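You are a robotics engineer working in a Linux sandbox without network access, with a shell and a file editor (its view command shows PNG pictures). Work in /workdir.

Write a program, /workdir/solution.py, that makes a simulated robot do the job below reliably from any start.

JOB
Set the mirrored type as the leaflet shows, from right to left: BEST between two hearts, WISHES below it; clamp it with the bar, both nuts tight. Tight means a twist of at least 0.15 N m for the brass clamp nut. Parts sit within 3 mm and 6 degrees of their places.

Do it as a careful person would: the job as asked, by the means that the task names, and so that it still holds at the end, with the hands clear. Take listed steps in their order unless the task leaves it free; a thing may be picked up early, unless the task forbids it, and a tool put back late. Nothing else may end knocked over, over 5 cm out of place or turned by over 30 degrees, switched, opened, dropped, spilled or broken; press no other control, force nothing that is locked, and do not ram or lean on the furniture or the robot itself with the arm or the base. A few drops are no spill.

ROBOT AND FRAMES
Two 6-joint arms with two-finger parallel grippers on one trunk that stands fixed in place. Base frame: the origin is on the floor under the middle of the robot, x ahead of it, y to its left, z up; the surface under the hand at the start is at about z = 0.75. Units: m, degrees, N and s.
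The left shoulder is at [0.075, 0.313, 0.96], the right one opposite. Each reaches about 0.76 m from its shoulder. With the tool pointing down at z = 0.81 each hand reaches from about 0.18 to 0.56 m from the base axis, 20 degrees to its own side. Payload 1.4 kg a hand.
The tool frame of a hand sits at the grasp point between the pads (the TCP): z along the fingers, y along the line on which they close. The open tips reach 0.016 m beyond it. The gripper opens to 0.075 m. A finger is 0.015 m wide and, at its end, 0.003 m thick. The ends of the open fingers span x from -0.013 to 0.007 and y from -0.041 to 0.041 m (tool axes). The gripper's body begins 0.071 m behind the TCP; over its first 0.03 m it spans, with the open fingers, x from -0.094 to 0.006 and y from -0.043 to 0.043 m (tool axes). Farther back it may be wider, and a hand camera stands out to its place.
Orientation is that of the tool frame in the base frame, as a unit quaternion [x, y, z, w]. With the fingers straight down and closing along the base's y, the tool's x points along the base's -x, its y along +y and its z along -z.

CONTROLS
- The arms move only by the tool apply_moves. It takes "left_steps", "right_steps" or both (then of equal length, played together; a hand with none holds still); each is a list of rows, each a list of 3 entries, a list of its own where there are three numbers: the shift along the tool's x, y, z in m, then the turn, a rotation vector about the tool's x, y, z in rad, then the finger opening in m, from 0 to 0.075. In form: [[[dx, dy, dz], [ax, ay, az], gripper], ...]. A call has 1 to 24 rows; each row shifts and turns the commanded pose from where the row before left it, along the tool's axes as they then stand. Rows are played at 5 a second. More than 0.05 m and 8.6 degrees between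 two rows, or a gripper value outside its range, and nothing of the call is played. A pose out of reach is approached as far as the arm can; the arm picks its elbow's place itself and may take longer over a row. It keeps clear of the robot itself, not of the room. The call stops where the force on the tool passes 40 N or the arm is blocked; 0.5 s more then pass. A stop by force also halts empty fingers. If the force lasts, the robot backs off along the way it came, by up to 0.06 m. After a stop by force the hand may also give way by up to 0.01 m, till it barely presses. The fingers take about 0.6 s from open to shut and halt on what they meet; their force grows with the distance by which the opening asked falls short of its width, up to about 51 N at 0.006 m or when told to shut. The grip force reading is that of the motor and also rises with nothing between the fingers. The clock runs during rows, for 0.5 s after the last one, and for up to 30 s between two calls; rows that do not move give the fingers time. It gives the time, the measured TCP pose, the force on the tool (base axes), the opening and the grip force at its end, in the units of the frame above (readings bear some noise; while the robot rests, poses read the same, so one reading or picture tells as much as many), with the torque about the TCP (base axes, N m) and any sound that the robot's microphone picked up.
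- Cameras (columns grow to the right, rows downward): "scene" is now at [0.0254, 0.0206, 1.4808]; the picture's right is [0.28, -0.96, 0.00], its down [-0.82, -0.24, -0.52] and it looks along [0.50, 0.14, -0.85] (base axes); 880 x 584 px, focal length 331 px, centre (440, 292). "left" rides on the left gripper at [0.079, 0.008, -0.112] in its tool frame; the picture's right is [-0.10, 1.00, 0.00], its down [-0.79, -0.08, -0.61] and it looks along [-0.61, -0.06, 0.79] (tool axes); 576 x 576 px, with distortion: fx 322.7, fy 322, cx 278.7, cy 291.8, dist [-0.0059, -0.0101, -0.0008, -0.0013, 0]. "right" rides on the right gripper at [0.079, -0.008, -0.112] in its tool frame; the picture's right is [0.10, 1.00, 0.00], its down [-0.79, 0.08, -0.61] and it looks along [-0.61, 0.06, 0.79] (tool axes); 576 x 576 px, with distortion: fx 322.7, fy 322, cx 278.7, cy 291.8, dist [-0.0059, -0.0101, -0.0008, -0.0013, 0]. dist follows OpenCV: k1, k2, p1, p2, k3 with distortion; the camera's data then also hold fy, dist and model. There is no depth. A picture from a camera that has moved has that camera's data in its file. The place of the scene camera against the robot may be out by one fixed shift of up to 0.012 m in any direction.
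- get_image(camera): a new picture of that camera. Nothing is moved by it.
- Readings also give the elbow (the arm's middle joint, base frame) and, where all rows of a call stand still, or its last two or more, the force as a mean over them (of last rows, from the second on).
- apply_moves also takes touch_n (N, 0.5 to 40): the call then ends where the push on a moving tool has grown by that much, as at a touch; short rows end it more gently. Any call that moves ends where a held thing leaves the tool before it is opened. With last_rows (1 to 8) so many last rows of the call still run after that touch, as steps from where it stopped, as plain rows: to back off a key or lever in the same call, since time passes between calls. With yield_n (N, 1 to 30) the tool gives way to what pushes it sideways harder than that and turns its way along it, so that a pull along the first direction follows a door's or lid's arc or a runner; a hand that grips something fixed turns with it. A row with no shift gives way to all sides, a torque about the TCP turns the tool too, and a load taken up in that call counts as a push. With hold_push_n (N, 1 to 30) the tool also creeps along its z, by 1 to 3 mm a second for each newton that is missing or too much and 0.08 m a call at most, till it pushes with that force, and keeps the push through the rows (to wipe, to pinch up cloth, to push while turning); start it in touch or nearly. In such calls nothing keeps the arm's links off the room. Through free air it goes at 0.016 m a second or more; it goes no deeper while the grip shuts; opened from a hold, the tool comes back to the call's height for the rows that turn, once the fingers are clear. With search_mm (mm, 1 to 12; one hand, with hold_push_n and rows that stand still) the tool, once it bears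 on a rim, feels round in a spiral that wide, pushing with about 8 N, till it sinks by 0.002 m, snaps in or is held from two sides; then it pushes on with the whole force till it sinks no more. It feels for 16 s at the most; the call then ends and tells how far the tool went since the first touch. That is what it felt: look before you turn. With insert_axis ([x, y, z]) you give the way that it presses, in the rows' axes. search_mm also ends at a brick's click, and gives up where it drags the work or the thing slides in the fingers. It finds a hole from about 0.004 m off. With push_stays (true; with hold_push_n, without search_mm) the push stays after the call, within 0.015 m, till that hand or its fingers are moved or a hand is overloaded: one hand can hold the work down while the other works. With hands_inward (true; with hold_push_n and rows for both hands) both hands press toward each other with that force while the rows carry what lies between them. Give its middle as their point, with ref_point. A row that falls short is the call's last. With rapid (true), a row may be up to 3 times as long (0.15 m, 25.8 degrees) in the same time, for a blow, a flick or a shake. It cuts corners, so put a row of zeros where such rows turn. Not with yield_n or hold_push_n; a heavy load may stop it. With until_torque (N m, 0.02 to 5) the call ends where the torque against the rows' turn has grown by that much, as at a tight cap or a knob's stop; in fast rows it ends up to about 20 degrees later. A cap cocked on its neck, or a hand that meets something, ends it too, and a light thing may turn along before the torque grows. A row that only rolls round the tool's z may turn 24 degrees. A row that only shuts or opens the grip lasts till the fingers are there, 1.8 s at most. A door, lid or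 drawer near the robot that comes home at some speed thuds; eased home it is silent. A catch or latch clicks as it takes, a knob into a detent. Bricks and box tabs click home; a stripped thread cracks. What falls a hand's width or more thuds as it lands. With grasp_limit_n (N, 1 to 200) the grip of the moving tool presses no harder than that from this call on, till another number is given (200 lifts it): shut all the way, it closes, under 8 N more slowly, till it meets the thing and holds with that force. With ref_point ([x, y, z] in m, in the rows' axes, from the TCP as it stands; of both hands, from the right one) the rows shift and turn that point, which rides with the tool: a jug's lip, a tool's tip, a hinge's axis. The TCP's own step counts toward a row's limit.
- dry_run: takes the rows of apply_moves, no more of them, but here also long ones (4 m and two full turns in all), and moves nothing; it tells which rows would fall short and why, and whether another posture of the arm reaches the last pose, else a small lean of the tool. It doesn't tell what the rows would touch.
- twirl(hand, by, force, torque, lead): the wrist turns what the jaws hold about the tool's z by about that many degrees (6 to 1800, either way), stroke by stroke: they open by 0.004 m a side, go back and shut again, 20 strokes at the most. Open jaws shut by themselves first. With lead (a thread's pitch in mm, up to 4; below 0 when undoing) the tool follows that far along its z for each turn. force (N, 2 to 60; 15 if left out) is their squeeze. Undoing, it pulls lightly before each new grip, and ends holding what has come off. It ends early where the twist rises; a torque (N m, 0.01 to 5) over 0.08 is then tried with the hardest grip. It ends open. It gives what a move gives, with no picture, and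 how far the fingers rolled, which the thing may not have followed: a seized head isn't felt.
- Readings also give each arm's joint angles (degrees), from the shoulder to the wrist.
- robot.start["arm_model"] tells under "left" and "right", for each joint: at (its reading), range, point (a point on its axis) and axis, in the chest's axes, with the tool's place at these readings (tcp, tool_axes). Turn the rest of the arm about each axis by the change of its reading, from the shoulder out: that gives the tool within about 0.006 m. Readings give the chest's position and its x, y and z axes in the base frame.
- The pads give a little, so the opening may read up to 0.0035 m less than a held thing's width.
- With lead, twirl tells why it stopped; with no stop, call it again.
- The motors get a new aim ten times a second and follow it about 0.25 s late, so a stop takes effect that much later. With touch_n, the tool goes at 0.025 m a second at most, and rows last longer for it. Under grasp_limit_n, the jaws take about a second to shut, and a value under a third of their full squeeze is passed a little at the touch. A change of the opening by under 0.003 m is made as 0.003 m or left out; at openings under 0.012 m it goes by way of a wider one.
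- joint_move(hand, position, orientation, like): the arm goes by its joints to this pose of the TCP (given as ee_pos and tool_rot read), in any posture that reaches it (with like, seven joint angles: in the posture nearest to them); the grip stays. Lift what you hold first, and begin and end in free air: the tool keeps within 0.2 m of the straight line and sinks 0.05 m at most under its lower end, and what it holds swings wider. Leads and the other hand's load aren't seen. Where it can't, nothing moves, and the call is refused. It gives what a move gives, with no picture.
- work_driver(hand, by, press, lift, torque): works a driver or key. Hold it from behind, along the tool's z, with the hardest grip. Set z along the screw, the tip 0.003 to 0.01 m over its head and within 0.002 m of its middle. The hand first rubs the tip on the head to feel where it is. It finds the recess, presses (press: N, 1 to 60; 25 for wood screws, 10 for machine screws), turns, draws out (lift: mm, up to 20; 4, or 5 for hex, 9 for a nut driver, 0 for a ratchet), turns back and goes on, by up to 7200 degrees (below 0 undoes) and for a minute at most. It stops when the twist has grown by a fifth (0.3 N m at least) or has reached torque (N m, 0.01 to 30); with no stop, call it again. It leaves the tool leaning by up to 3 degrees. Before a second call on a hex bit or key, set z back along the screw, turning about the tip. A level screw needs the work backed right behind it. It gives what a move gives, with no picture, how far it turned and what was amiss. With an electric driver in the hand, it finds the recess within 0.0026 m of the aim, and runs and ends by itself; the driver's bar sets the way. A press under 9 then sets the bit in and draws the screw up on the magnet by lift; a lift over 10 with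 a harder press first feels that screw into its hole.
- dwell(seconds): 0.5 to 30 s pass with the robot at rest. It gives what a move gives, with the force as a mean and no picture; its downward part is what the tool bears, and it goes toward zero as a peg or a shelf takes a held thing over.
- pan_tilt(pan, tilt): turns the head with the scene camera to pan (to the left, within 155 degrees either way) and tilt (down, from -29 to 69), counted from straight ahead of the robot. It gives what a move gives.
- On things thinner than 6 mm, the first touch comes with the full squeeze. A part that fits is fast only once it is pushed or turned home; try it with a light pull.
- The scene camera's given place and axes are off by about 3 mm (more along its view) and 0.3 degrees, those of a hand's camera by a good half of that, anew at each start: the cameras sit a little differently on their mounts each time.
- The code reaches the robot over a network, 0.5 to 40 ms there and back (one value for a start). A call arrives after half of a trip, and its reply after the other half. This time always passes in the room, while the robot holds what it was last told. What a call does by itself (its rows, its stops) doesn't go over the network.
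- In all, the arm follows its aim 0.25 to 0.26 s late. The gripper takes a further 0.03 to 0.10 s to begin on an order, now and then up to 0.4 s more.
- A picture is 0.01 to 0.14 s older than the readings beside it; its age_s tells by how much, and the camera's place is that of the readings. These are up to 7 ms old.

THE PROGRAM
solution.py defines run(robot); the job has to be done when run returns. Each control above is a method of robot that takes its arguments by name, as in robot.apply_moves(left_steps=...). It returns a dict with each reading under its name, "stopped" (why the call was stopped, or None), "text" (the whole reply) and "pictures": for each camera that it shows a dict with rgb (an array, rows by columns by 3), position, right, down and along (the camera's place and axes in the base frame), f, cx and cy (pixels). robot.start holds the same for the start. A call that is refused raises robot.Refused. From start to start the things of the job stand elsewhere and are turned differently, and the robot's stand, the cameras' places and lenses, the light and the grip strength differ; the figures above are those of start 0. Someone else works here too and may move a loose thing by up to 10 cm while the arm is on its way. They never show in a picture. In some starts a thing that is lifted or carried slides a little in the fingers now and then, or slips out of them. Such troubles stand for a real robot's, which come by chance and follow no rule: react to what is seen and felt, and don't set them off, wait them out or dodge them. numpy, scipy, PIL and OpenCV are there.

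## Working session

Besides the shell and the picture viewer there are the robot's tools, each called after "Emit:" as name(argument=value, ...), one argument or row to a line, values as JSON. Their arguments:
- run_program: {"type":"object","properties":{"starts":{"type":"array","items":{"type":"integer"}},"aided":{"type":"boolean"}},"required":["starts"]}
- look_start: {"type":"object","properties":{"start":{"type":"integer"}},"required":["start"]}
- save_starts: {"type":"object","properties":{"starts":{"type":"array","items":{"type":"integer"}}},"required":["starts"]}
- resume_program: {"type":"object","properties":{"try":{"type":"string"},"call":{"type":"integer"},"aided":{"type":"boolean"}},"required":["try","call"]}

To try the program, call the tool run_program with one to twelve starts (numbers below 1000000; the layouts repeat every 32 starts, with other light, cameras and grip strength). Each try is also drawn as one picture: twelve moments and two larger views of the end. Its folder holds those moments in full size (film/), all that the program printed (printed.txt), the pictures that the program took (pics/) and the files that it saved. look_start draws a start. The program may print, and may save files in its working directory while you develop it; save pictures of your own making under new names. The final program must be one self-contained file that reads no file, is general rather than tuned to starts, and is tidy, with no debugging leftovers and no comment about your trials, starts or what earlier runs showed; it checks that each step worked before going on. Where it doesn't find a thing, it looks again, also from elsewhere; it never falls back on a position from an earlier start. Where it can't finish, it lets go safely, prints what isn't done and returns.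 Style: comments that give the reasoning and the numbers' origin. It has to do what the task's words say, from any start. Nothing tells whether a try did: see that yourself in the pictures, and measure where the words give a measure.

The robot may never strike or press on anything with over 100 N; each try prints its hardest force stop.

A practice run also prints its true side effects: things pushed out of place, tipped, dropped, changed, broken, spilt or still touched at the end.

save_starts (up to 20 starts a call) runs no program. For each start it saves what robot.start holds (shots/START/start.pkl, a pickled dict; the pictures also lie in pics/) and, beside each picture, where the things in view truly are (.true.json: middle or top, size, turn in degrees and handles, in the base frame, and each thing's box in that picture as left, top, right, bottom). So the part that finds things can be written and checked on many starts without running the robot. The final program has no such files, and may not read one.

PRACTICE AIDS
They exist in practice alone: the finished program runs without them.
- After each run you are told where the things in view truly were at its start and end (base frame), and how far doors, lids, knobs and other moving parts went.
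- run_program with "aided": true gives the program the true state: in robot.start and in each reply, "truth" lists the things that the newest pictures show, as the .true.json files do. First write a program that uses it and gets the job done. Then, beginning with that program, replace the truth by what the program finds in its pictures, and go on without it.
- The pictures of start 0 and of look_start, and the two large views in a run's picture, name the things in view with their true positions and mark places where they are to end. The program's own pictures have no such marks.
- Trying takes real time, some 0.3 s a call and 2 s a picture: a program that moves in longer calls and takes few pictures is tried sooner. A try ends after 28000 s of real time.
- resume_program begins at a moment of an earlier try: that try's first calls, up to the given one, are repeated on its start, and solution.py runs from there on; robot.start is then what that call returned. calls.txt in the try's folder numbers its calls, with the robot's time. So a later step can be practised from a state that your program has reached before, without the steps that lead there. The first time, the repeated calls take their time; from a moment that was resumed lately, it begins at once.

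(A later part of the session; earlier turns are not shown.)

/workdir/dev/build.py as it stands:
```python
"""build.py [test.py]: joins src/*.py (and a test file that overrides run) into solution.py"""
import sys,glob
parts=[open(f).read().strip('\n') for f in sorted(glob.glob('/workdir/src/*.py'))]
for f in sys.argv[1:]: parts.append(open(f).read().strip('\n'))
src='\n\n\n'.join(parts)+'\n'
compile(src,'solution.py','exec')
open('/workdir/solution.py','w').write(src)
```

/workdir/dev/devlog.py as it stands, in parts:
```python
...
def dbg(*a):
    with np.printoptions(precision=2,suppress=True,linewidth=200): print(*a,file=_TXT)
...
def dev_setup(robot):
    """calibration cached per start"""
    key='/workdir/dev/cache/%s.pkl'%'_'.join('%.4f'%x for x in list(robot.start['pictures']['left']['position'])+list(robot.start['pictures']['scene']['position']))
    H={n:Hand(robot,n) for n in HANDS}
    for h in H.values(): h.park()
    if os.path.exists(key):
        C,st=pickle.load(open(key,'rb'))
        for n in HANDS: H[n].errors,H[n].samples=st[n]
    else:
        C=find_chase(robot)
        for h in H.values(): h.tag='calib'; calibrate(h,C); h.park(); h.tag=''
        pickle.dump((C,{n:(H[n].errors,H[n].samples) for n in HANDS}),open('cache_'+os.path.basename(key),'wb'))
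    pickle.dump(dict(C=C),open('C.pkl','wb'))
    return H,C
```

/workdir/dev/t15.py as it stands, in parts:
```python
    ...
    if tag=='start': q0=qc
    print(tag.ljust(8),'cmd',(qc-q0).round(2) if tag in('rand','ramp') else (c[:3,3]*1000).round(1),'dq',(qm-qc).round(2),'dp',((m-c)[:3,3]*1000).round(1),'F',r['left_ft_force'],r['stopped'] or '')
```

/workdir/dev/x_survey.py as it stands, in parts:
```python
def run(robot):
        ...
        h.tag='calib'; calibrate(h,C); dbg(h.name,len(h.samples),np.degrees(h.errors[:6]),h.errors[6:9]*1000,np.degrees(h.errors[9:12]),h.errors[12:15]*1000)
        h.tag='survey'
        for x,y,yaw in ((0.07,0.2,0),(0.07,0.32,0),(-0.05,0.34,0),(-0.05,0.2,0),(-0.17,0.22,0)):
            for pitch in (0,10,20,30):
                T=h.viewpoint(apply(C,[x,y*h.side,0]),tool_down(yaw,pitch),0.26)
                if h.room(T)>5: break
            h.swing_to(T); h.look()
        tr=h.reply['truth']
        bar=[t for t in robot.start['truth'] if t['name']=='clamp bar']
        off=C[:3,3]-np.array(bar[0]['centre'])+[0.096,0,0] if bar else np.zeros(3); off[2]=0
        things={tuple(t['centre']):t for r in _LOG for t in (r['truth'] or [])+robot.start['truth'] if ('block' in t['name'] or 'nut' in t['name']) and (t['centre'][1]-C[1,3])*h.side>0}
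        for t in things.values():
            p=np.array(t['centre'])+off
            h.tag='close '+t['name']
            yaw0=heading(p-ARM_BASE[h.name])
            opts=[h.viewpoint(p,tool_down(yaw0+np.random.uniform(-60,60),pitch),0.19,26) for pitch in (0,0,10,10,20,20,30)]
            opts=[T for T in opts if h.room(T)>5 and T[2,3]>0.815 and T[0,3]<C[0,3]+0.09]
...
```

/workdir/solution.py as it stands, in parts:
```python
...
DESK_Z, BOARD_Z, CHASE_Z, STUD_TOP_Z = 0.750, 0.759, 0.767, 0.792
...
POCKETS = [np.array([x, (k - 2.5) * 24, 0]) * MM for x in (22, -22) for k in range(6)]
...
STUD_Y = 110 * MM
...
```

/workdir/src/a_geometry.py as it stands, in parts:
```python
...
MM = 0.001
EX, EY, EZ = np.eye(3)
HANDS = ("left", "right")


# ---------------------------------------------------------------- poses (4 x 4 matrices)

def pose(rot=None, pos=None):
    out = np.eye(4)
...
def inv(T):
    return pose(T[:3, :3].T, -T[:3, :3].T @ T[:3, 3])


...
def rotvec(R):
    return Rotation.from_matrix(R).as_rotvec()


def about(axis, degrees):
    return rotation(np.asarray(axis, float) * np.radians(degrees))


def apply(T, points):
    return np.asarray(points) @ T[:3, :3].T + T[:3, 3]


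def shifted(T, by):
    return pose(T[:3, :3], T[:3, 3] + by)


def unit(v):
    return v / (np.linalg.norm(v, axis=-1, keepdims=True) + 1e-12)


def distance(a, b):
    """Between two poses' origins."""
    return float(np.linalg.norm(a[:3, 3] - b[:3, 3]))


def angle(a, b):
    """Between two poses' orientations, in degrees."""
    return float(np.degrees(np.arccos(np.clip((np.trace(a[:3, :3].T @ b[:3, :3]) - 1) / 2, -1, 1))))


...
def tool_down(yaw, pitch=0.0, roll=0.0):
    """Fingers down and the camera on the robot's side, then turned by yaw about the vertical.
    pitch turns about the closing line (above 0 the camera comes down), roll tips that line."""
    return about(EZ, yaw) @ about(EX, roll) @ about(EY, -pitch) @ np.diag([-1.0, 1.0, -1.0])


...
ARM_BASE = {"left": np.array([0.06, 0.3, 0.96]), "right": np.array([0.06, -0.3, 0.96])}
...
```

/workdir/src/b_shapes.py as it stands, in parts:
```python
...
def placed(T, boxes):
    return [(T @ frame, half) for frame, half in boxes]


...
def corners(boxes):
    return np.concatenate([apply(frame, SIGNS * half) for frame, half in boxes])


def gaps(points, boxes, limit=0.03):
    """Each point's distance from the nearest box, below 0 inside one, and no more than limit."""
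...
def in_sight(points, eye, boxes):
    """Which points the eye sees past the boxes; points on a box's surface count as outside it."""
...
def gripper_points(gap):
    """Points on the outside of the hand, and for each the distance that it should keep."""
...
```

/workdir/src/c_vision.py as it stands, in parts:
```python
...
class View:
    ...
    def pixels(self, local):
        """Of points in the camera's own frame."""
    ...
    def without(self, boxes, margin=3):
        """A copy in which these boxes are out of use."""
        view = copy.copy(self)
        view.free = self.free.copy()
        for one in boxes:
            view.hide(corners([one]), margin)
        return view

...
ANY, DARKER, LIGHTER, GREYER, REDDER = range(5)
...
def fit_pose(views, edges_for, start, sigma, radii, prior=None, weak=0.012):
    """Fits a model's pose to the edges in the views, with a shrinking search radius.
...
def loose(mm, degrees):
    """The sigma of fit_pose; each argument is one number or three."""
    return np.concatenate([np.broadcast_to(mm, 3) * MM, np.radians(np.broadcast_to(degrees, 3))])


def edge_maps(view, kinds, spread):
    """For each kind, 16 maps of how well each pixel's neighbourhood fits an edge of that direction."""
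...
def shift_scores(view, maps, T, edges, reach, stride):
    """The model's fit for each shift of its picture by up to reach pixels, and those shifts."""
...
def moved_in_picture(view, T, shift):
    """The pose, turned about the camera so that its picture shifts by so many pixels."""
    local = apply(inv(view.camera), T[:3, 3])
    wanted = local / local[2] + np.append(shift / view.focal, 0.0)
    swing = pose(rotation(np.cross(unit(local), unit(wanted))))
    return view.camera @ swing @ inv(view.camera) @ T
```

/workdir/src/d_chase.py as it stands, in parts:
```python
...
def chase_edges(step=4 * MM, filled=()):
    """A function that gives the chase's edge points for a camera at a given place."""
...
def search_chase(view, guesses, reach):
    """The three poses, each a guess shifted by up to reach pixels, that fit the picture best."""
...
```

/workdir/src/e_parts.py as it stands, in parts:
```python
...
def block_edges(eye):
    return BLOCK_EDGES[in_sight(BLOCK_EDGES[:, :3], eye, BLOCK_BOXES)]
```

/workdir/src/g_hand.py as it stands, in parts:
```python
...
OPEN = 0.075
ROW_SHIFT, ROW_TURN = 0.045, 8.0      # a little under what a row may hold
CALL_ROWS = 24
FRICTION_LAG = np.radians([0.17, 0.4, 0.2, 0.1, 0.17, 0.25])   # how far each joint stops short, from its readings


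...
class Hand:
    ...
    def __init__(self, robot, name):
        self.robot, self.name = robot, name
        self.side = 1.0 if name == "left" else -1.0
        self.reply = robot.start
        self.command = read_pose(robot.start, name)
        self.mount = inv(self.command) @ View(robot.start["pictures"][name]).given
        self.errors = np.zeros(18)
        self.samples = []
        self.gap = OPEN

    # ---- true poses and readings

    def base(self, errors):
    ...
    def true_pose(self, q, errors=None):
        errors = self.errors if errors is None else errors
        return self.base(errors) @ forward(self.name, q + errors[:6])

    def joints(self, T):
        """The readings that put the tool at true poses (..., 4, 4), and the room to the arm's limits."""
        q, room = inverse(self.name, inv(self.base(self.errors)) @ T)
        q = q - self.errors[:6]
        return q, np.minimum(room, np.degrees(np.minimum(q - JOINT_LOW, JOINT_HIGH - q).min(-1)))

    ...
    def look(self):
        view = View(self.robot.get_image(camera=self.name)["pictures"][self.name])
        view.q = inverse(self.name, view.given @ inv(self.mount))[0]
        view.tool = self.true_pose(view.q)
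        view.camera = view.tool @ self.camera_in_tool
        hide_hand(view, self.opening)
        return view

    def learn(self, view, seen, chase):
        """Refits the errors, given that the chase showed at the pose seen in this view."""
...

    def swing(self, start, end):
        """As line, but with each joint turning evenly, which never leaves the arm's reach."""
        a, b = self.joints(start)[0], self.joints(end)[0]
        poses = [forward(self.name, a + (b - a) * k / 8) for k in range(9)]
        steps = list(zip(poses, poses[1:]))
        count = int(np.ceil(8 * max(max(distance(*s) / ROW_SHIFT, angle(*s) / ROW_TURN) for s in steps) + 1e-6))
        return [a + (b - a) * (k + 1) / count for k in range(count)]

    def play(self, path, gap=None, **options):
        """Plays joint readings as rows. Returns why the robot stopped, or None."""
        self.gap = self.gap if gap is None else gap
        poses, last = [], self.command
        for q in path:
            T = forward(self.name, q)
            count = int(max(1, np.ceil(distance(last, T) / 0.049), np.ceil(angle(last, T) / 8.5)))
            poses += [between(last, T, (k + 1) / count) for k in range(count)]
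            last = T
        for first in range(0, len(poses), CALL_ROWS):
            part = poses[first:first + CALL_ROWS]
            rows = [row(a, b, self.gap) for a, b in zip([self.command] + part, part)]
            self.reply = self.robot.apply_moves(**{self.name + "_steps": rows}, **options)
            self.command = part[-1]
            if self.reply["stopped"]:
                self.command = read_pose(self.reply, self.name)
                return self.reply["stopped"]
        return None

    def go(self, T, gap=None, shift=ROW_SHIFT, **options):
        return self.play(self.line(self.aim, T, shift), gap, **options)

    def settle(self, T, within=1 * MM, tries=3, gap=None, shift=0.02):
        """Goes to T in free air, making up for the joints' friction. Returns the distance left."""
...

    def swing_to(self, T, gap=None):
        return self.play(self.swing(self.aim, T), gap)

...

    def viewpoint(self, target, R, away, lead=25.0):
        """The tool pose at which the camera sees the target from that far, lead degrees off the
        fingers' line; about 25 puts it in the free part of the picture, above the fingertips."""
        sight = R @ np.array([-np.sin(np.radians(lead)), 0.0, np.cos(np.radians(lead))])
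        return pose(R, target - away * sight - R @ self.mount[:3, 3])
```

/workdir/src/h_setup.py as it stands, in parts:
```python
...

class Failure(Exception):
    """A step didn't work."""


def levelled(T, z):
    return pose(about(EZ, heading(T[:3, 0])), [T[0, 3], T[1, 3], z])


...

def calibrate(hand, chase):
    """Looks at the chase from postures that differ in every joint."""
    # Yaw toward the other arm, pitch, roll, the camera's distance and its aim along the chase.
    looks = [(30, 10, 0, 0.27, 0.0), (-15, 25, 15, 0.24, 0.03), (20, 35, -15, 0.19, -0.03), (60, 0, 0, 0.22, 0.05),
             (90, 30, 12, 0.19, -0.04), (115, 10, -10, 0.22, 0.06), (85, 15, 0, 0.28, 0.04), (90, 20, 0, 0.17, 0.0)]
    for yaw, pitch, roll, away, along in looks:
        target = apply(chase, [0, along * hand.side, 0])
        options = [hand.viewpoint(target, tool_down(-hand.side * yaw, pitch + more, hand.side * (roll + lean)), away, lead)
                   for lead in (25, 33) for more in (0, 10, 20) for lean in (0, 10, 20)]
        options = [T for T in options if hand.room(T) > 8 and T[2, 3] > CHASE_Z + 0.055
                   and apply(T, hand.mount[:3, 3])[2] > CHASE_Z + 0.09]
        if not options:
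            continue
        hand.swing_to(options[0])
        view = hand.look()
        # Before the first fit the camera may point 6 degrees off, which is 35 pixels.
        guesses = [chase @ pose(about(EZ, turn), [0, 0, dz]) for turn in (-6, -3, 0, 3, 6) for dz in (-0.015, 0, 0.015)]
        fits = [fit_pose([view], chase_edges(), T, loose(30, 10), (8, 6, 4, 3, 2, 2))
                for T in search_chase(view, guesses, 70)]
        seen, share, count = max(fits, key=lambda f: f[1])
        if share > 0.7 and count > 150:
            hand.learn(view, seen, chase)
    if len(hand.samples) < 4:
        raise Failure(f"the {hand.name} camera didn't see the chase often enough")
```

```bash
cd /workdir && cat > src/f_world.py <<'EOF'
# ---------------------------------------------------------------- what stands on the desk

class Part:
    """A block, a nut or the bar."""

    def __init__(self, kind, T, shape):
        self.kind, self.pose, self.shape = kind, T, shape
        self.glyph = None

    @property
    def boxes(self):
        return placed(self.pose, self.shape)


class World:
    """The parts, and the fixed things as they were measured from the chase's top, in mm."""

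    def __init__(self, chase):
        self.chase, self.parts = chase, []
        desk, board, studs = ((z - CHASE_Z) / MM for z in (DESK_Z, BOARD_Z, STUD_TOP_Z))
        self.ground = placed(chase, [box((-600, -900, -200), (600, 900, desk)), box((-65, -330, -200), (125, 330, board))])
        self.studs = placed(chase, [box((-3, y - 3, 0), (3, y + 3, studs)) for y in (-STUD_Y / MM, STUD_Y / MM)])
        self.frame = placed(chase, [box((-53, -133, -50), (53, 133, 0))])      # the chase in its brackets
        # Behind the board: the leaflet, which leans back by 28 degrees, a box, an organiser and pens.
        leaflet = placed(pose(about(EY, 28), [0.135, 0, desk * MM]), [box((0, 172, -50), (100, 600, 305))])
        self.behind = placed(chase, leaflet + [box((225, -70, -50), (500, 172, 70)), box((178, -240, -50), (500, -140, 85)),
                                               box((205, -700, -50), (500, -70, 150))])

    def boxes(self, but=()):
        return (self.ground + self.studs + self.frame + self.behind
                + [one for part in self.parts if part not in but for one in part.boxes])

    def clearance(self, tools, gap, but=(), carried=None):
        """For each of the tool poses (n, 4, 4), the least distance that the hand has to spare.
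        carried are further points in tool axes."""
        points, keep = gripper_points(gap)
        if carried is not None:
            points, keep = np.concatenate([points, carried]), np.append(keep, np.full(len(carried), 2 * MM))
        spread = points @ tools[:, :3, :3].transpose(0, 2, 1) + tools[:, None, :3, 3]
        return (gaps(spread, self.boxes(but)) - keep).min(1)
EOF
python3 - <<'EOF'
p='/workdir/src/h_setup.py';s=open(p).read()
i=s.index('def calibrate')
s=s[:i]+'''def calibrate(hand, world, looks=8):
    """Looks at the chase from postures that differ as much as they can in every joint."""
    chase = world.chase
    options = np.array([hand.viewpoint(apply(chase, [0, along * hand.side, 0]), tool_down(*turns), away, lead)
                        for turns in itertools.product(range(-150, 151, 30), (-10, 5, 20, 35), (-25, 0, 25))
                        for away, lead, along in ((0.18, 25, 0.03), (0.23, 22, 0.0), (0.23, 32, 0.04), (0.28, 30, 0.0))])
    options = options[hand.room(options) > 8]
    spare = world.clearance(options, OPEN, limit=0.08)
    q = hand.joints(options)[0]
    q = q / q.std(0)
    novelty = 100.0 - np.linalg.norm(q - q.mean(0), axis=1)
    for _ in range(looks + 5):
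        # Until the first pictures are in, the fingers may be 3 cm from where they are thought to be.
        hand.margin = 0.05 if len(hand.samples) < 2 else 0.025
        best = np.argmax(np.where(spare > hand.margin, novelty, -1))
        novelty = np.minimum(novelty, np.linalg.norm(q - q[best], axis=1))
        hand.travel(options[best], world)
        view = hand.look()
        # Before the first fit the camera may point 6 degrees off, which is 35 pixels.
        guesses = [chase @ pose(about(EZ, turn), [0, 0, dz]) for turn in (-6, -3, 0, 3, 6) for dz in (-0.015, 0, 0.015)]
        fits = [fit_pose([view], chase_edges(), T, loose(30, 10), (8, 6, 4, 3, 2, 2))
                for T in search_chase(view, guesses, 70)]
        seen, share, count = max(fits, key=lambda f: f[1])
        if share > 0.7 and count > 150:
            hand.learn(view, seen, chase)
        if len(hand.samples) == looks:
            break
    if len(hand.samples) < 5:
        raise Failure(f"the {hand.name} camera didn't see the chase often enough")
    hand.margin = TRAVEL_MARGIN
'''
s=s.replace('''class Failure(Exception):
    """A step didn't work."""


''','')
open(p,'w').write(s)
p='/workdir/src/a_geometry.py';s=open(p).read()
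s=s.replace('''HANDS = ("left", "right")
''','''HANDS = ("left", "right")


class Failure(Exception):
    """A step didn't work."""
''');open(p,'w').write(s)
p='/workdir/src/f_world.py';s=open(p).read()
s=s.replace("carried=None):","carried=None, limit=0.03):").replace("self.boxes(but)) - keep","self.boxes(but), limit) - keep");open(p,'w').write(s)
p='/workdir/src/g_hand.py';s=open(p).read()
s=s.replace('''CALL_ROWS = 24
''','''CALL_ROWS = 24
TRAVEL_MARGIN = 0.012                 # a moving arm lags and cuts corners by about a centimetre
''')
s=s.replace('''        self.gap = OPEN
''','''        self.gap = OPEN
        self.margin = 0.05
        self.load = None              # points of what the hand holds, in tool axes
''')
i=s.index('    def swing_to(self');j=s.index('    def viewpoint')
s=s[:i]+'''    def raised(self, T, by):
        """Higher up, and drawn in toward the shoulder as far as the reach asks for."""
        inward = unit((ARM_BASE[self.name] - T[:3, 3]) * [1, 1, 0])
        options = np.array([shifted(T, by * (EZ + pull * inward)) for pull in (0.2, 0.5, 1.0, 0.0)])
        return options[np.argmax(np.minimum(self.room(options), 3))]

    def route(self, T, world, gap):
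        """The lowest way to T that keeps the margin, or else the one that comes nearest to it."""
        start, best = self.aim, (-np.inf, None)
        for rise in (0.0, 0.025, 0.05, 0.08, 0.12):
            ends = [self.raised(end, max(0.0, min(start[2, 3], T[2, 3]) + rise - 0.7 * end[2, 3] - 0.3 * min(start[2, 3], T[2, 3])))
                    if rise else end for end in (start, T)]
            stops = self.joints(np.array([start] + ends + [T]))[0]
            fine = np.concatenate([np.linspace(a, b, 2 + int(np.degrees(np.abs(b - a) * [3, 3, 3, 2, 2, 1]).max() / 5))
                                   for a, b in zip(stops, stops[1:])])
            tools = np.array([self.true_pose(q) for q in fine])
            spare = world.clearance(tools, gap, carried=self.load, limit=self.margin + 0.01)
            # Near its ends the way can't have more room than the ends themselves.
            steps = [np.linalg.norm(tools[:, :3, 3] - end[:3, 3], axis=1) for end in (start, T)]
            wanted = np.minimum(self.margin, np.minimum(spare[0] + 0.2 * steps[0], spare[-1] + 0.2 * steps[1]) - 2 * MM)
            merit = min(0.0, (spare - wanted).min())
            if merit > best[0] and self.room(np.array(ends)).min() > -1:
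                best = merit, [q for a, b in zip(stops, stops[1:]) for q in self.swing(a, b)]
            if best[0] == 0:
                break
        if best[0] < -0.6 * self.margin:
            raise Failure(f"there is no free way for the {self.name} hand")
        return best[1]

    def travel(self, T, world, gap=None):
        wide = self.opening if self.load is not None else max(self.gap, self.gap if gap is None else gap)
        if self.play(self.route(T, world, wide), gap):
            raise Failure(f"the {self.name} hand was stopped on its way")

    def park(self, world):
        self.travel(pose(tool_down(-20 * self.side), [0.25, 0.44 * self.side, 0.93]), world)

'''+s[j:]
s=s.replace('''    def swing(self, start, end):
        """As line, but with each joint turning evenly, which never leaves the arm's reach."""
        a, b = self.joints(start)[0], self.joints(end)[0]
''','''    def swing(self, a, b):
        """Rows in which each joint turns evenly from readings a to b, which never leaves the reach."""
''')
s=s.replace("count = int(np.ceil(8 * max(max(distance(*s) / ROW_SHIFT, angle(*s) / ROW_TURN) for s in steps) + 1e-6))","count = int(np.ceil(8 * max(max(distance(*s) / ROW_SHIFT, angle(*s) / ROW_TURN) for s in steps) - 1e-3))")
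s=s.replace('''        for first in range(0, len(poses), CALL_ROWS):''','''        poses = poses or [self.command]
        for first in range(0, len(poses), CALL_ROWS):''')
open(p,'w').write(s)
p='/workdir/dev/devlog.py';s=open(p).read()
s=s.replace("    for h in H.values(): h.park()\n","    for h in H.values(): h.play(h.swing(h.q,h.joints(pose(tool_down(-20 * h.side), [0.25, 0.44 * h.side, 0.93]))[0]))\n")
s=s.replace("H[n].errors,H[n].samples=st[n]","H[n].errors,H[n].samples=st[n];H[n].margin=TRAVEL_MARGIN")
s=s.replace("calibrate(h,C); h.park(); h.tag=''","calibrate(h,World(C)); h.park(World(C)); h.tag=''; dbg(h.name,len(h.samples),np.degrees(h.errors[:6]),h.errors[6:9]*1000,np.degrees(h.errors[9:12]),h.errors[12:15]*1000)")
open(p,'w').write(s)
EOF
cat > dev/x_ins.py <<'EOF'
DEPTH=5
def grasp(axis,approach,centre,depth=11*MM):
    R=np.stack([np.cross(axis,approach),axis,approach],1)
    return pose(R,centre-depth*approach)
def truth_parts(robot,C):
    bar=[t for t in robot.start['truth'] if t['name']=='clamp bar'][0]
    off=C[:3,3]-np.array(bar['centre'])+[0.096,0,0]; off[2]=0
    parts=[]
    for t in robot.start['truth']:
        if 'block' in t['name']:
            p=Part('block',pose(about(EZ,t['yaw']+90),np.array(t['centre'])+off),BLOCK_BOXES);p.name=t['name'];p.up=t['tilt']==0
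        elif 'nut' in t['name']: p=Part('nut',pose(pos=np.array(t['centre'])+off),[box((-12,-12,-5),(12,12,5))]);p.up=False
        elif 'bar' in t['name']: p=Part('bar',pose(pos=np.array(t['centre'])+off),[box((-10,-120,-12),(10,120,4))]);p.up=False
        else: continue
        parts.append(p)
    for x,y in ((-.026,.18),(.034,.18),(.034,.29)):
        P=apply(C,[x,y,0.005])
        if min(np.linalg.norm(p.pose[:3,3]-P) for p in parts)>0.02: p=Part('block',pose(pos=P),BLOCK_BOXES);p.name='decoy';p.up=True;parts.append(p)
    return parts
def refind(view,T,reach=16):
    maps=edge_maps(view,(ANY,),1)
    sc,sh=shift_scores(view,maps,T,block_edges(apply(inv(T),view.camera[:3,3])),reach,1);d,r=np.unravel_index(sc.argmax(),sc.shape)
    T2=moved_in_picture(view,T,sh[[r,d]])
    return T2
def held_fit(h,view,G):
    T=view.tool@inv(G)
    v=copy.copy(view);v.free=np.ones_like(view.free)
    tool_in_block=G
    fingers=placed(G,[box((-60,s*11.3,-60),(6.5,s*20,16)) for s in (-1,1)])
    def edges(eye):
        E=block_edges(eye);return E[in_sight(E[:,:3],eye,fingers)]
    best=None
    for T0 in (T,refind(v,T,10)):
        f=fit_pose([v],edges,T0,loose((1.2,3,3),(4,0.7,0.7)),(5,4,3,2,2),prior=T)
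        if best is None or f[1]>best[1]: best=f
    return inv(best[0])@view.tool,best[1]
def chase_fit(view,W,filled,B,C0):
    v=view.without(placed(B,BLOCK_BOXES)+[b for p in W.parts for b in p.boxes]+W.studs)
    return fit_pose([v],chase_edges(2.5*MM,filled),C0,loose(3,0.5),(6,4,3,2,2))
def run(robot):
    H,C=dev_setup(robot);W=World(C);W.parts=truth_parts(robot,C)
    filled=[];last=None
    for n,k in enumerate(range(8)):
        seat=C@pose(pos=POCKETS[k]+[0,0,(15-DEPTH)*MM]);opts=[]
        for p in W.parts:
            if not p.up: continue
            h=H['left' if p.pose[1,3]>C[1,3] else 'right']
            for s in (1,-1):
              for flip in (0,180):
                for a in range(-35,36,5):
                    G=grasp(s*EX,about(EX,a)@-EZ,np.array([0,0,3.6*MM]))
                    P=p.pose@pose(about(EZ,flip))
                    Ts=np.array([P@G,seat@G]);Hs=np.array([shifted(T,[0,0,.04]) for T in Ts])
                    room=min(h.room(Ts).min(),h.room(Hs).min())
                    if room<6: continue
                    cl=min(W.clearance(Ts[:1],0.036,[p])[0],W.clearance(Ts[1:],0.029,[p])[0])
                    if cl>0: opts.append((abs(a)/30-min(room,20)/10-min(cl,.004)*300-(h.side==(1 if n%2 else -1)),p,h,G,P,a))
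        if not opts: dbg('no option',k);continue
        _,p,h,G,P,a=min(opts,key=lambda o:o[0]);p.up=False
        if last not in (None,h): last.park(W)
        last=h
        dbg('----',k,p.name,h.name,a)
        h.tag='hover';h.travel(shifted(P@G,[0,0,.04]),W,0.05);v=h.look()
        T,share,_=fit_pose([v],block_edges,refind(v,P),loose((4,4,1.5),(.7,.7,4)),(4,3,2,2),prior=P)
        dbg('seen',(T-P)[:3,3]*1000,share)
        if share<0.6: continue
        P=levelled(T,T[2,3])
        e=h.settle(shifted(P@G,[0,0,.018]),gap=0.036,within=1.5*MM);e=h.settle(P@G,within=1.5*MM);dbg('settle',(h.pose-P@G)[:3,3]*1000)
        W.parts.remove(p)
        h.play([],0.0);h.play([],0.0);dbg('opening',h.opening)
        h.load=apply(inv(G),corners(BLOCK_BOXES))
        h.go(shifted(P@G,[0,0,.045]));h.tag='held';v=h.look();G2,sh=held_fit(h,v,G);dbg('held',(inv(G2)@G)[:3,3]*1000,np.degrees(rotvec((G2@inv(G))[:3,:3])),sh);G=G2
        sx,sy,th=(1,-1,5) if n%4<2 else (-1,-1,5)
        corner=np.array([sx*14.9,sy*10,-15])*MM;Cl=C
        def want(off,z,tilt):
            R=about(EX,-sy*tilt)@about(EY,sx*tilt)
            return Cl@pose(R,POCKETS[k]+np.array([sx*(14.9-off),sy*(10-off),z])*MM-R@corner)@G
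        def see(tag):
            nonlocal G,Cl
            h.tag=tag;v=h.look();G,sh=held_fit(h,v,G);B=v.tool@inv(G)
            Cn,sc,cnt=chase_fit(v,W,filled,B,Cl)
            if sc>.5: Cl=Cn
            rel=inv(Cl)@B
            dbg(tag.ljust(8),'corner',((apply(rel,corner)-POCKETS[k])*1000*[sx,sy,1]-[14.9,10,0]),'rot',np.degrees(rotvec(rel[:3,:3])),'fit %.2f %.2f %d'%(sh,sc,cnt),'chase',(apply(Cl,POCKETS[k])-apply(C,POCKETS[k]))*1000,'lag',(h.pose-h.aim)[:3,3]*1000,h.reply[h.name+'_ft_force'])
        h.travel(want(3,35,th),W);see('high')
        h.settle(want(3,6,th));see('hover')
        h.settle(want(3,4,th),0.8*MM);see('hover2')
        off=(h.aim-want(3,4,th))[:3,3]*[1,1,0]
        h.go(shifted(want(3,-7,th),off),shift=0.004);see('land')
        h.go(want(-5,-9,th),shift=0.003);see('slide')
        h.go(want(-3,-14,0),shift=0.003);see('level')
        h.go(want(0,-17,0),shift=0.003);see('press')
        h.go(shifted(h.pose,[0,0,-.002]));h.play([],0.029);h.load=None
        B=h.pose@inv(G);h.go(shifted(h.aim,[0,0,.04]));h.tag='after';v=h.look()
        T,share,_=fit_pose([v],block_edges,B,loose(2,2),(4,3,2,2));Cn=chase_fit(v,W,filled+[k],T,Cl)[0];rel=inv(Cn)@T
        dbg('after',(rel[:3,3]-POCKETS[k])*1000,np.degrees(rotvec(rel[:3,:3])),share)
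        p.pose=seat;W.parts.append(p);filled.append(k)
    h.park(W)
EOF
python3 dev/build.py dev/devlog.py dev/x_ins.py
```

```text
(no output)
```

Emit:
run_program(
  starts=[0],
  aided=true,
)

```text
start 0: the program ran to its end; ended at 277 s after 307 calls; force stops 2, the hardest at 40 N; side effects: none; picture: runs/009_start0/film.png
truly, at the start (base frame, m): heart type block middle [0.367, 0.367, 0.76], turned 137.0 degrees; letter b type block middle [0.557, -0.202, 0.774], turned 0.0 degrees; letter e type block middle [0.519, 0.284, 0.774], turned 43.0 degrees; letter s type block middle [0.357, -0.13, 0.765], turned -133.0 degrees; letter t type block middle [0.448, 0.399, 0.76], turned -176.0 degrees; heart type block middle [0.254, -0.139, 0.765], turned -60.0 degrees; letter w type block middle [0.567, 0.391, 0.76], turned 109.0 degrees; letter i type block middle [0.439, -0.214, 0.774], turned -100.0 degrees; letter s type block middle [0.394, -0.264, 0.774], turned 16.0 degrees; letter h type block middle [0.451, -0.287, 0.774], turned 69.0 degrees; letter e type block middle [0.549, 0.22, 0.774], turned -90.0 degrees; letter s type block middle [0.364, 0.301, 0.76], turned -14.0 degrees; clamp bar middle [0.551, 0.04, 0.771], turned -90.0 degrees; brass clamp nut middle [0.499, -0.152, 0.764], turned 17.0 degrees; brass clamp nut middle [0.424, -0.169, 0.764], turned -164.0 degrees; letter a type block middle [0.489, 0.33, 0.774], turned -90.0 degrees
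truly, at the end (base frame, m): heart type block middle [0.367, 0.367, 0.76], turned 137.0 degrees; letter b type block middle [0.525, 0.041, 0.772], turned 95.0 degrees; letter e type block middle [0.464, 0.031, 0.781], turned -109.0 degrees; letter s type block middle [0.477, -0.022, 0.782], turned -89.0 degrees; letter t type block middle [0.448, 0.399, 0.76], turned -176.0 degrees; heart type block middle [0.434, -0.022, 0.784], turned -90.0 degrees; letter w type block middle [0.567, 0.391, 0.76], turned 109.0 degrees; letter i type block middle [0.439, -0.214, 0.774], turned -100.0 degrees; letter s type block middle [0.394, -0.264, 0.774], turned 16.0 degrees; letter h type block middle [0.451, -0.287, 0.774], turned 69.0 degrees; letter e type block middle [0.431, 0.037, 0.781], turned 175.0 degrees; letter s type block middle [0.364, 0.301, 0.76], turned -14.0 degrees; clamp bar middle [0.552, 0.04, 0.771], turned -90.0 degrees; brass clamp nut middle [0.499, -0.152, 0.764], turned 17.0 degrees; brass clamp nut middle [0.424, -0.169, 0.764], turned -164.0 degrees; desk top left drawer middle [0.412, 0.589, 0.636], slid to 0.0 (shut 0.0, open 0.33)
truly, parts that move: desk top left drawer slides from 0 (shut) to 330 (open) mm: 0 at the start, 0 to 0 on the way, 0 at the end
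```

```bash
cd /workdir && sed 's/  */ /g' runs/009_start0/dev.txt; cp runs/009_start0/cache_*.pkl /tmp/ && for f in runs/009_start0/cache_*.pkl; do b=$(basename $f); cp $f dev/cache/${b#cache_}; done; ls dev/cache; grep -n -i "stop" runs/009_start0/calls.txt | head
```

```text
left 8 [-0.11 -0.01 0.45 4.16 0.11 -2.84] [10.35 2.82 -3.28] [ 0.36 -0.25 -0.09] [0.27 0.64 0.13]
right 8 [-0.38 0.45 0.54 -2.02 0.96 1.95] [-17.18 8.22 0.11] [-0.67 -0.9 -0.29] [0.24 0.04 1.34]
---- 0 letter s type block right 15
seen [-2.22 0.19 -1.89] 0.8705036
settle [0.36 0.28 0.41]
opening 0.0212
held [-0.77 -0.32 4.53] [ 0.44 0.19 -0.08] 0.88617885
high corner [-3.88 0.11 34.42] rot [ 5.34 4.72 -0.57] fit 0.87 0.67 342 chase [ 0.93 -1.76 3.91] lag [ 0.61 -4.28 2.21] [-8.0, -4.2, -1.2]
hover corner [-3.03 -1.44 7.76] rot [ 5.19 4.88 -0.46] fit 0.93 0.71 309 chase [ 0.61 -0.26 2.8 ] lag [-0.57 -1.74 -2.83] [0.7, 0.2, -0.9]
hover2 corner [-4.15 -2.89 5.66] rot [ 4.92 4.76 -0.13] fit 0.91 0.69 296 chase [ 0.53 -0.44 2.08] lag [ 0.77 -1.15 2.38] [-2.1, -0.3, -0.4]
land corner [-5.01 -2.02 -3.33] rot [ 4.81 4.98 -0.24] fit 0.89 0.68 269 chase [0.51 0.02 1.68] lag [-0.18 -1.72 2.54] [-4.1, -2.3, 0.1]
slide corner [ 0.15 -1.68 -4.37] rot [5.58 4.93 0.31] fit 0.78 0.75 288 chase [ 1.75 -0.86 1.13] lag [-2.56 5.03 3.55] [2.2, 2.4, 1.3]
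level corner [ 0. -2.61 -7.51] rot [ 1.76 0.56 -0.05] fit 0.81 0.75 276 chase [ 1.3 -0.51 0.99] lag [-1.91 3.89 6.69] [3.9, 2.2, 4.1]
press corner [-0.27 -3.25 -8.02] rot [ 1.47 0.21 -0.22] fit 0.79 0.73 266 chase [0.09 0.82 1.31] lag [-0.01 3.2 9.62] [6.0, 4.2, 4.0]
after [ 0.19 1.59 10.42] [ 4.9 -0.12 -0.56] 0.88840294
---- 1 letter e type block left -10
seen [ 1.79 -0.13 -0.21] 0.8404908
settle [-0.33 -0.48 0.21]
opening 0.0212
held [-2. -0.65 3.42] [ 0.95 -0.88 -0.29] 0.9586777
high corner [24.31 17.07 35.84] rot [ 1.12 -1.49 0.06] fit 0.97 0.19 356 chase [0. 0. 0.] lag [ 23.86 -17.89 -1.23] [-2.9, 2.3, -1.1]
hover corner [-4.99 -6.99 -0.58] rot [ 5.74 5.69 -0. ] fit 0.97 0.29 419 chase [0. 0. 0.] lag [ 9.69 -6.95 -1.46] [4.8, -3.3, 0.3]
hover2 corner [-5.36 -6.52 2.18] rot [ 5.23 5.54 -0. ] fit 0.93 0.29 423 chase [0. 0. 0.] lag [-7.15 7.16 -0.09] [-4.2, 3.3, -0.7]
land corner [14.67 10.56 7.69] rot [2.25 1.26 0.25] fit 0.95 0.13 371 chase [0. 0. 0.] lag [10.24 -7.97 12.73] [-7.8, 5.7, 2.6]
slide corner [10. 6.17 -0.39] rot [2.72 2.15 0.36] fit 0.92 0.25 420 chase [0. 0. 0.] lag [ 6.94 -3.73 7.45] [-9.5, 7.5, 4.4]
level corner [-16.98 -14.91 -22.52] rot [4.4 4.24 0.16] fit 0.89 0.09 349 chase [0. 0. 0.] lag [-18.53 15.97 -6.17] [5.3, -3.9, 0.2]
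press corner [ -5.89 -5.56 -15.54] rot [1.73 1.04 0.23] fit 0.89 0.11 396 chase [0. 0. 0.] lag [-6.59 5.22 2.52] [3.9, -1.1, 2.2]
after [-4.53 5.8 8.25] [2.19 1.6 1.59] 0.47769374
---- 2 letter b type block right 25
seen [ 1.45 -1.59 -1.09] 0.9230769
settle [ 0.81 -0.4 1.16]
opening 0.0212
held [ 3.32 -0.03 0.24] [-0.45 0.14 -0.16] 0.9444444
high corner [-6.68 -0.4 41.72] rot [ 5.15 -5.53 -0.59] fit 0.88 0.65 409 chase [-0.47 2.11 0.24] lag [ 3.81 -1.2 6.67] [-1.4, -1.6, 0.3]
hover corner [ -9. -19.06 16.37] rot [ 7.96 -6.56 0.85] fit 0.80 0.30 357 chase [-0.47 2.11 0.24] lag [13.82 27.63 30.4 ] [-3.4, 1.3, 4.3]
hover2 corner [ -7.54 -18.92 14.78] rot [ 8.07 -6.68 0.67] fit 0.80 0.34 351 chase [-0.47 2.11 0.24] lag [12.74 33.7 25.17] [-3.8, 1.6, 2.5]
land corner [ -8.66 -17.13 18.66] rot [11.35 -9.2 2.21] fit 0.82 0.18 368 chase [-0.47 2.11 0.24] lag [12.14 30.72 26.25] [-0.6, 3.5, 2.6]
slide corner [ -7.73 -20.93 15.08] rot [10.72 -8.28 1.89] fit 0.81 0.35 353 chase [-0.47 2.11 0.24] lag [11.77 22.61 24.63] [1.1, 2.5, 1.9]
level corner [ -7.6 -25.33 4.26] rot [ 5.25 -3.05 1.8 ] fit 0.76 0.33 366 chase [-0.47 2.11 0.24] lag [ 9.73 25.24 19.45] [-3.3, 0.4, 0.8]
press corner [ -7.97 -25.93 2.48] rot [ 5.06 -2.7 1.69] fit 0.82 0.33 356 chase [-0.47 2.11 0.24] lag [ 7.31 23.56 20.36] [-3.2, 0.4, 0.5]
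after [ 6.88 29.44 17.74] [ 6.26 -3.9 1.85] 0.63133913
---- 3 letter e type block left -5
seen [ 2.76 -0.2 0.01] 0.8394161
settle [-2.13 3.19 0.12]
opening 0.0212
held [-4.14 -1.04 2.72] [0.37 0.03 0.17] 0.94166666
high corner [ 8.65 -10.83 30.83] rot [ 6.88 -2.04 -1.24] fit 0.97 0.78 375 chase [2.45 0.85 0.62] lag [-8.43 8.04 -3.56] [5.7, -4.0, -0.3]
hover corner [ 6.66 -8.92 25.34] rot [ 6.51 -3.61 -0.39] fit 0.93 0.79 387 chase [ 2.9 0.86 -3.17] lag [-18.49 9.28 35.88] [0.3, -3.3, 14.2]
hover2 corner [ 4.67 -8.56 25.18] rot [ 6.23 -3.83 -0.45] fit 0.92 0.82 387 chase [ 2.49 0.99 -4.27] lag [-16.29 8.34 44.96] [-6.5, 1.2, 14.6]
land corner [ 3.73 -8.01 25.41] rot [ 6.63 -3.45 -0.6 ] fit 0.92 0.81 389 chase [ 2.48 0.73 -3.16] lag [-15.38 7.64 33.35] [-5.2, 2.1, 9.1]
slide corner [ 3.45 -4.63 23.42] rot [ 7.41 -5.45 -0.36] fit 0.90 0.65 393 chase [ 1.25 0.76 -2.07] lag [-1.35 9.42 34.06] [1.4, -2.5, 11.9]
level corner [ 0.78 -8.59 26.39] rot [ 1.75 -2.26 0.1 ] fit 0.93 0.83 403 chase [ 1.61 -0.56 -3.29] lag [ 0.5 9.6 39.92] [1.3, -0.7, 12.7]
press corner [ 0.22 -8.52 27.03] rot [ 1.79 -1.66 0.1 ] fit 0.92 0.83 406 chase [ 1.41 -0.38 -4.49] lag [-2.2 7.8 43.48] [-6.3, 4.2, 13.7]
after [-7. 12.85 37.69] [ 2.19 -1.23 1.07] 0.3356954
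---- 4 letter a type block left 0
seen [ 1.28 1.82 -0.3 ] 0.8321168
settle [-2.48 2.44 1.34]
opening 0.021
held [-4.07 -0.99 3.95] [-0.03 0.09 0.06] 0.9917355
high corner [-2.67 -8.48 32.23] rot [ 5.66 5.81 -0.35] fit 0.96 0.32 311 chase [0. 0. 0.] lag [-0.09 5.07 -3.53] [-6.2, 3.4, -1.9]
hover corner [-5.91 -6.94 5.94] rot [ 6.13 4.83 -0.14] fit 0.95 0.80 279 chase [ 1.53 -0.43 -0.71] lag [-7.34 11.5 -1.62] [-5.3, 2.6, 0.2]
hover2 corner [-6.63 -5.81 5.93] rot [ 4.75 5.44 -0.04] fit 0.92 0.82 283 chase [ 2.92 -0.66 -0.65] lag [-9.97 9.1 -1.62] [1.6, -1.8, 1.0]
land corner [ 0.7 -2.22 7.33] rot [5.37 4.28 0.29] fit 0.97 0.57 317 chase [ 5.19 -2.3 -2.98] lag [-0.71 4.18 13.11] [-7.9, 5.6, 3.7]
slide corner [32.98 9.16 4.76] rot [ 3.66 -1.65 0.92] fit 0.97 0.43 352 chase [ 5.19 -2.3 -2.98] lag [0. 0. 0.] [-1.1, 1.6, -0.4]
level corner [14.08 10.14 2.51] rot [-1.12 -2.57 -0.15] fit 0.97 0.40 381 chase [ 5.19 -2.3 -2.98] lag [ 8.71 -5.82 15.58] [6.4, -3.9, 2.1]
press corner [12.92 8.15 2.06] rot [-1.33 -2.9 -0.12] fit 0.97 0.39 367 chase [ 5.19 -2.3 -2.98] lag [10.6 -7.1 17.91] [2.6, -2.7, 3.7]
after [ 8.88 -10.84 15.31] [ 0.8 -1.33 0.41] 0.5934004
---- 5 decoy left 0
seen [ 1.06 1.65 -0.43] 0.88302916
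settle [-0.89 -0.2 1.18]
opening 0.0212
held [-0.56 -1.03 4.74] [-0.38 0.1 0.01] 0.92561984
high corner [-6.98 -3.2 40.37] rot [ 4.34 5.09 -0.63] fit 0.96 0.79 229 chase [ 2.06 -1.38 0.61] lag [-2.74 -0.46 5.32] [-6.3, 4.2, -0.6]
hover corner [-0.96 -0.87 8.41] rot [5.08 4.99 0.04] fit 0.94 0.86 211 chase [ 0.57 -0.15 -1.15] lag [-1.02 -1.47 6.47] [-2.3, 1.3, 0.1]
hover2 corner [-1.93 -0.96 6.4 ] rot [4.76 4.63 0.17] fit 0.96 0.83 211 chase [ 1.29 0.47 -1.13] lag [ 0.45 -3.29 8.37] [0.3, -0.6, 0.2]
land corner [-3.08 -2.93 1.09] rot [3.96 4.94 0.02] fit 0.92 0.82 189 chase [ 1.42 0.42 -0.82] lag [-0.71 -1.96 5.77] [4.6, -2.6, 1.0]
slide corner [5.63 2.89 1.22] rot [ 4.69 4.75 -0.01] fit 0.95 0.97 235 chase [ 0.67 -2.42 -1.99] lag [-0.7 0.52 10.81] [-2.3, 2.2, 0.3]
level corner [6.78 3.54 0.72] rot [ 0.82 -0.66 -0.02] fit 0.96 0.89 225 chase [ 1.4 -1.43 -2.38] lag [ 3.06 0.59 14.58] [2.9, -2.3, 4.2]
press corner [6.84 3.55 1.35] rot [-0.17 -1.39 -0.21] fit 0.97 0.89 225 chase [ 1.44 -0.69 -2.74] lag [ 4.95 -2.33 17.39] [1.6, -2.3, 4.1]
after [ 6.32 -3.65 16.24] [ 0.5 -2.65 0.04] 0.7613636
---- 6 heart type block right 5
seen [-2.36 1.7 -2.44] 0.9315069
settle [ 0.01 -0.8 -0.09]
opening 0.0212
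held [ 0.08 -0.28 0.98] [ 0.02 -0.1 0.05] 0.98333335
high corner [ 1.28 -2.64 36.65] rot [ 5.6 -5.43 0.42] fit 0.84 0.61 220 chase [ 1.93 -1.76 0.86] lag [-1.59 -2.82 2.7 ] [-4.8, -4.2, -0.9]
hover corner [-2.34 -3.46 6.5 ] rot [ 4.99 -4.98 -0.08] fit 0.83 0.65 156 chase [ 1.43 -1.09 1.01] lag [ 0.45 -0.71 1.82] [-0.6, -1.5, -0.5]
hover2 corner [-1.67 -2.18 4.24] rot [ 5. -4.86 -0.27] fit 0.90 0.64 150 chase [ 1.28 -0.84 1.15] lag [-0.6 -0.93 -0.69] [-0.1, -0.1, -0.5]
land corner [-4.55 -4.21 -0.95] rot [ 5.24 -5.57 0.28] fit 0.84 0.63 156 chase [ 0.88 -0.21 0.47] lag [1.45 1.66 5.18] [0.3, 0.1, 0.4]
slide corner [-1.78 -0.81 -4.39] rot [ 6.95 -6.48 -0.12] fit 0.82 0.64 136 chase [ 1.08 -0.31 -0.21] lag [7.43 3.98 4.47] [-2.9, -1.4, 0.5]
level corner [-1.17 -0.91 -2.35] rot [ 0.69 -1.61 0.35] fit 0.87 0.63 130 chase [0.21 0.16 0.52] lag [ 3.42 3.66 12.49] [-3.4, -2.7, 1.7]
press corner [-1.1 -1.05 -2.58] rot [ 0.34 -1.16 0.42] fit 0.91 0.67 123 chase [0.1 0.95 0.49] lag [ 1.35 1.01 15.03] [-5.8, -3.3, 4.7]
after [ 1.83 1.08 11.79] [ 0.7 -2.56 -2.64] 0.55726784
---- 7 decoy left 0
seen [ 1.07 0.88 -1.22] 0.919968
settle [-1.04 0.15 0.35]
opening 0.0212
held [ 0.14 -0.97 2.2 ] [-0.39 0.12 0.12] 0.9917355
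high corner [ 0.73 2.4 43.26] rot [ 4.59 -4.91 -1.24] fit 0.97 0.66 275 chase [ 2.07 -0.15 0.16] lag [-2.48 -5.27 8.03] [-3.3, 3.2, -1.3]
hover corner [-4.35 -2.01 8.3 ] rot [ 5.33 -5.19 -0.63] fit 0.88 0.61 263 chase [2.11 0.26 0.64] lag [-1.98 -3.36 9.07] [1.9, -1.2, -0.4]
hover2 corner [-3.79 -1.28 5.94] rot [ 4.32 -4.84 -0.46] fit 0.96 0.64 260 chase [2.17 0.52 0.22] lag [-1.45 -2.43 6.52] [-1.1, 0.3, 0.2]
land corner [-4.7 -3.44 3.03] rot [ 6.26 -5.12 -0.49] fit 0.89 0.63 248 chase [ 1.43 -0.81 -0.06] lag [-1.63 -3.08 8.99] [-5.1, 3.7, 1.3]
slide corner [ 2.74 0.21 -2.07] rot [ 5.75 -5.36 -0.5 ] fit 0.98 0.58 193 chase [ 0.53 -0.53 1.66] lag [0.08 5.68 8.79] [2.9, -2.7, 1.7]
level corner [2.86 1.42 1.5 ] rot [-4.13 -0.72 -0.38] fit 0.84 0.63 247 chase [ 1.06 -1.47 0.09] lag [-0.65 2.45 11.51] [0.1, -0.7, 2.2]
press corner [ 0.76 -0.08 2.49] rot [-4.84 0.37 -0.52] fit 0.80 0.62 237 chase [ 0.99 -1.86 -0.25] lag [-1.49 1.92 16.61] [-2.2, 1.7, 3.5]
after [-2.56 1. 16.53] [-4.6 4.27 -0.03] 0.48834336
0.1591_0.4962_1.1099_0.0254_0.0206_1.4808.pkl
```

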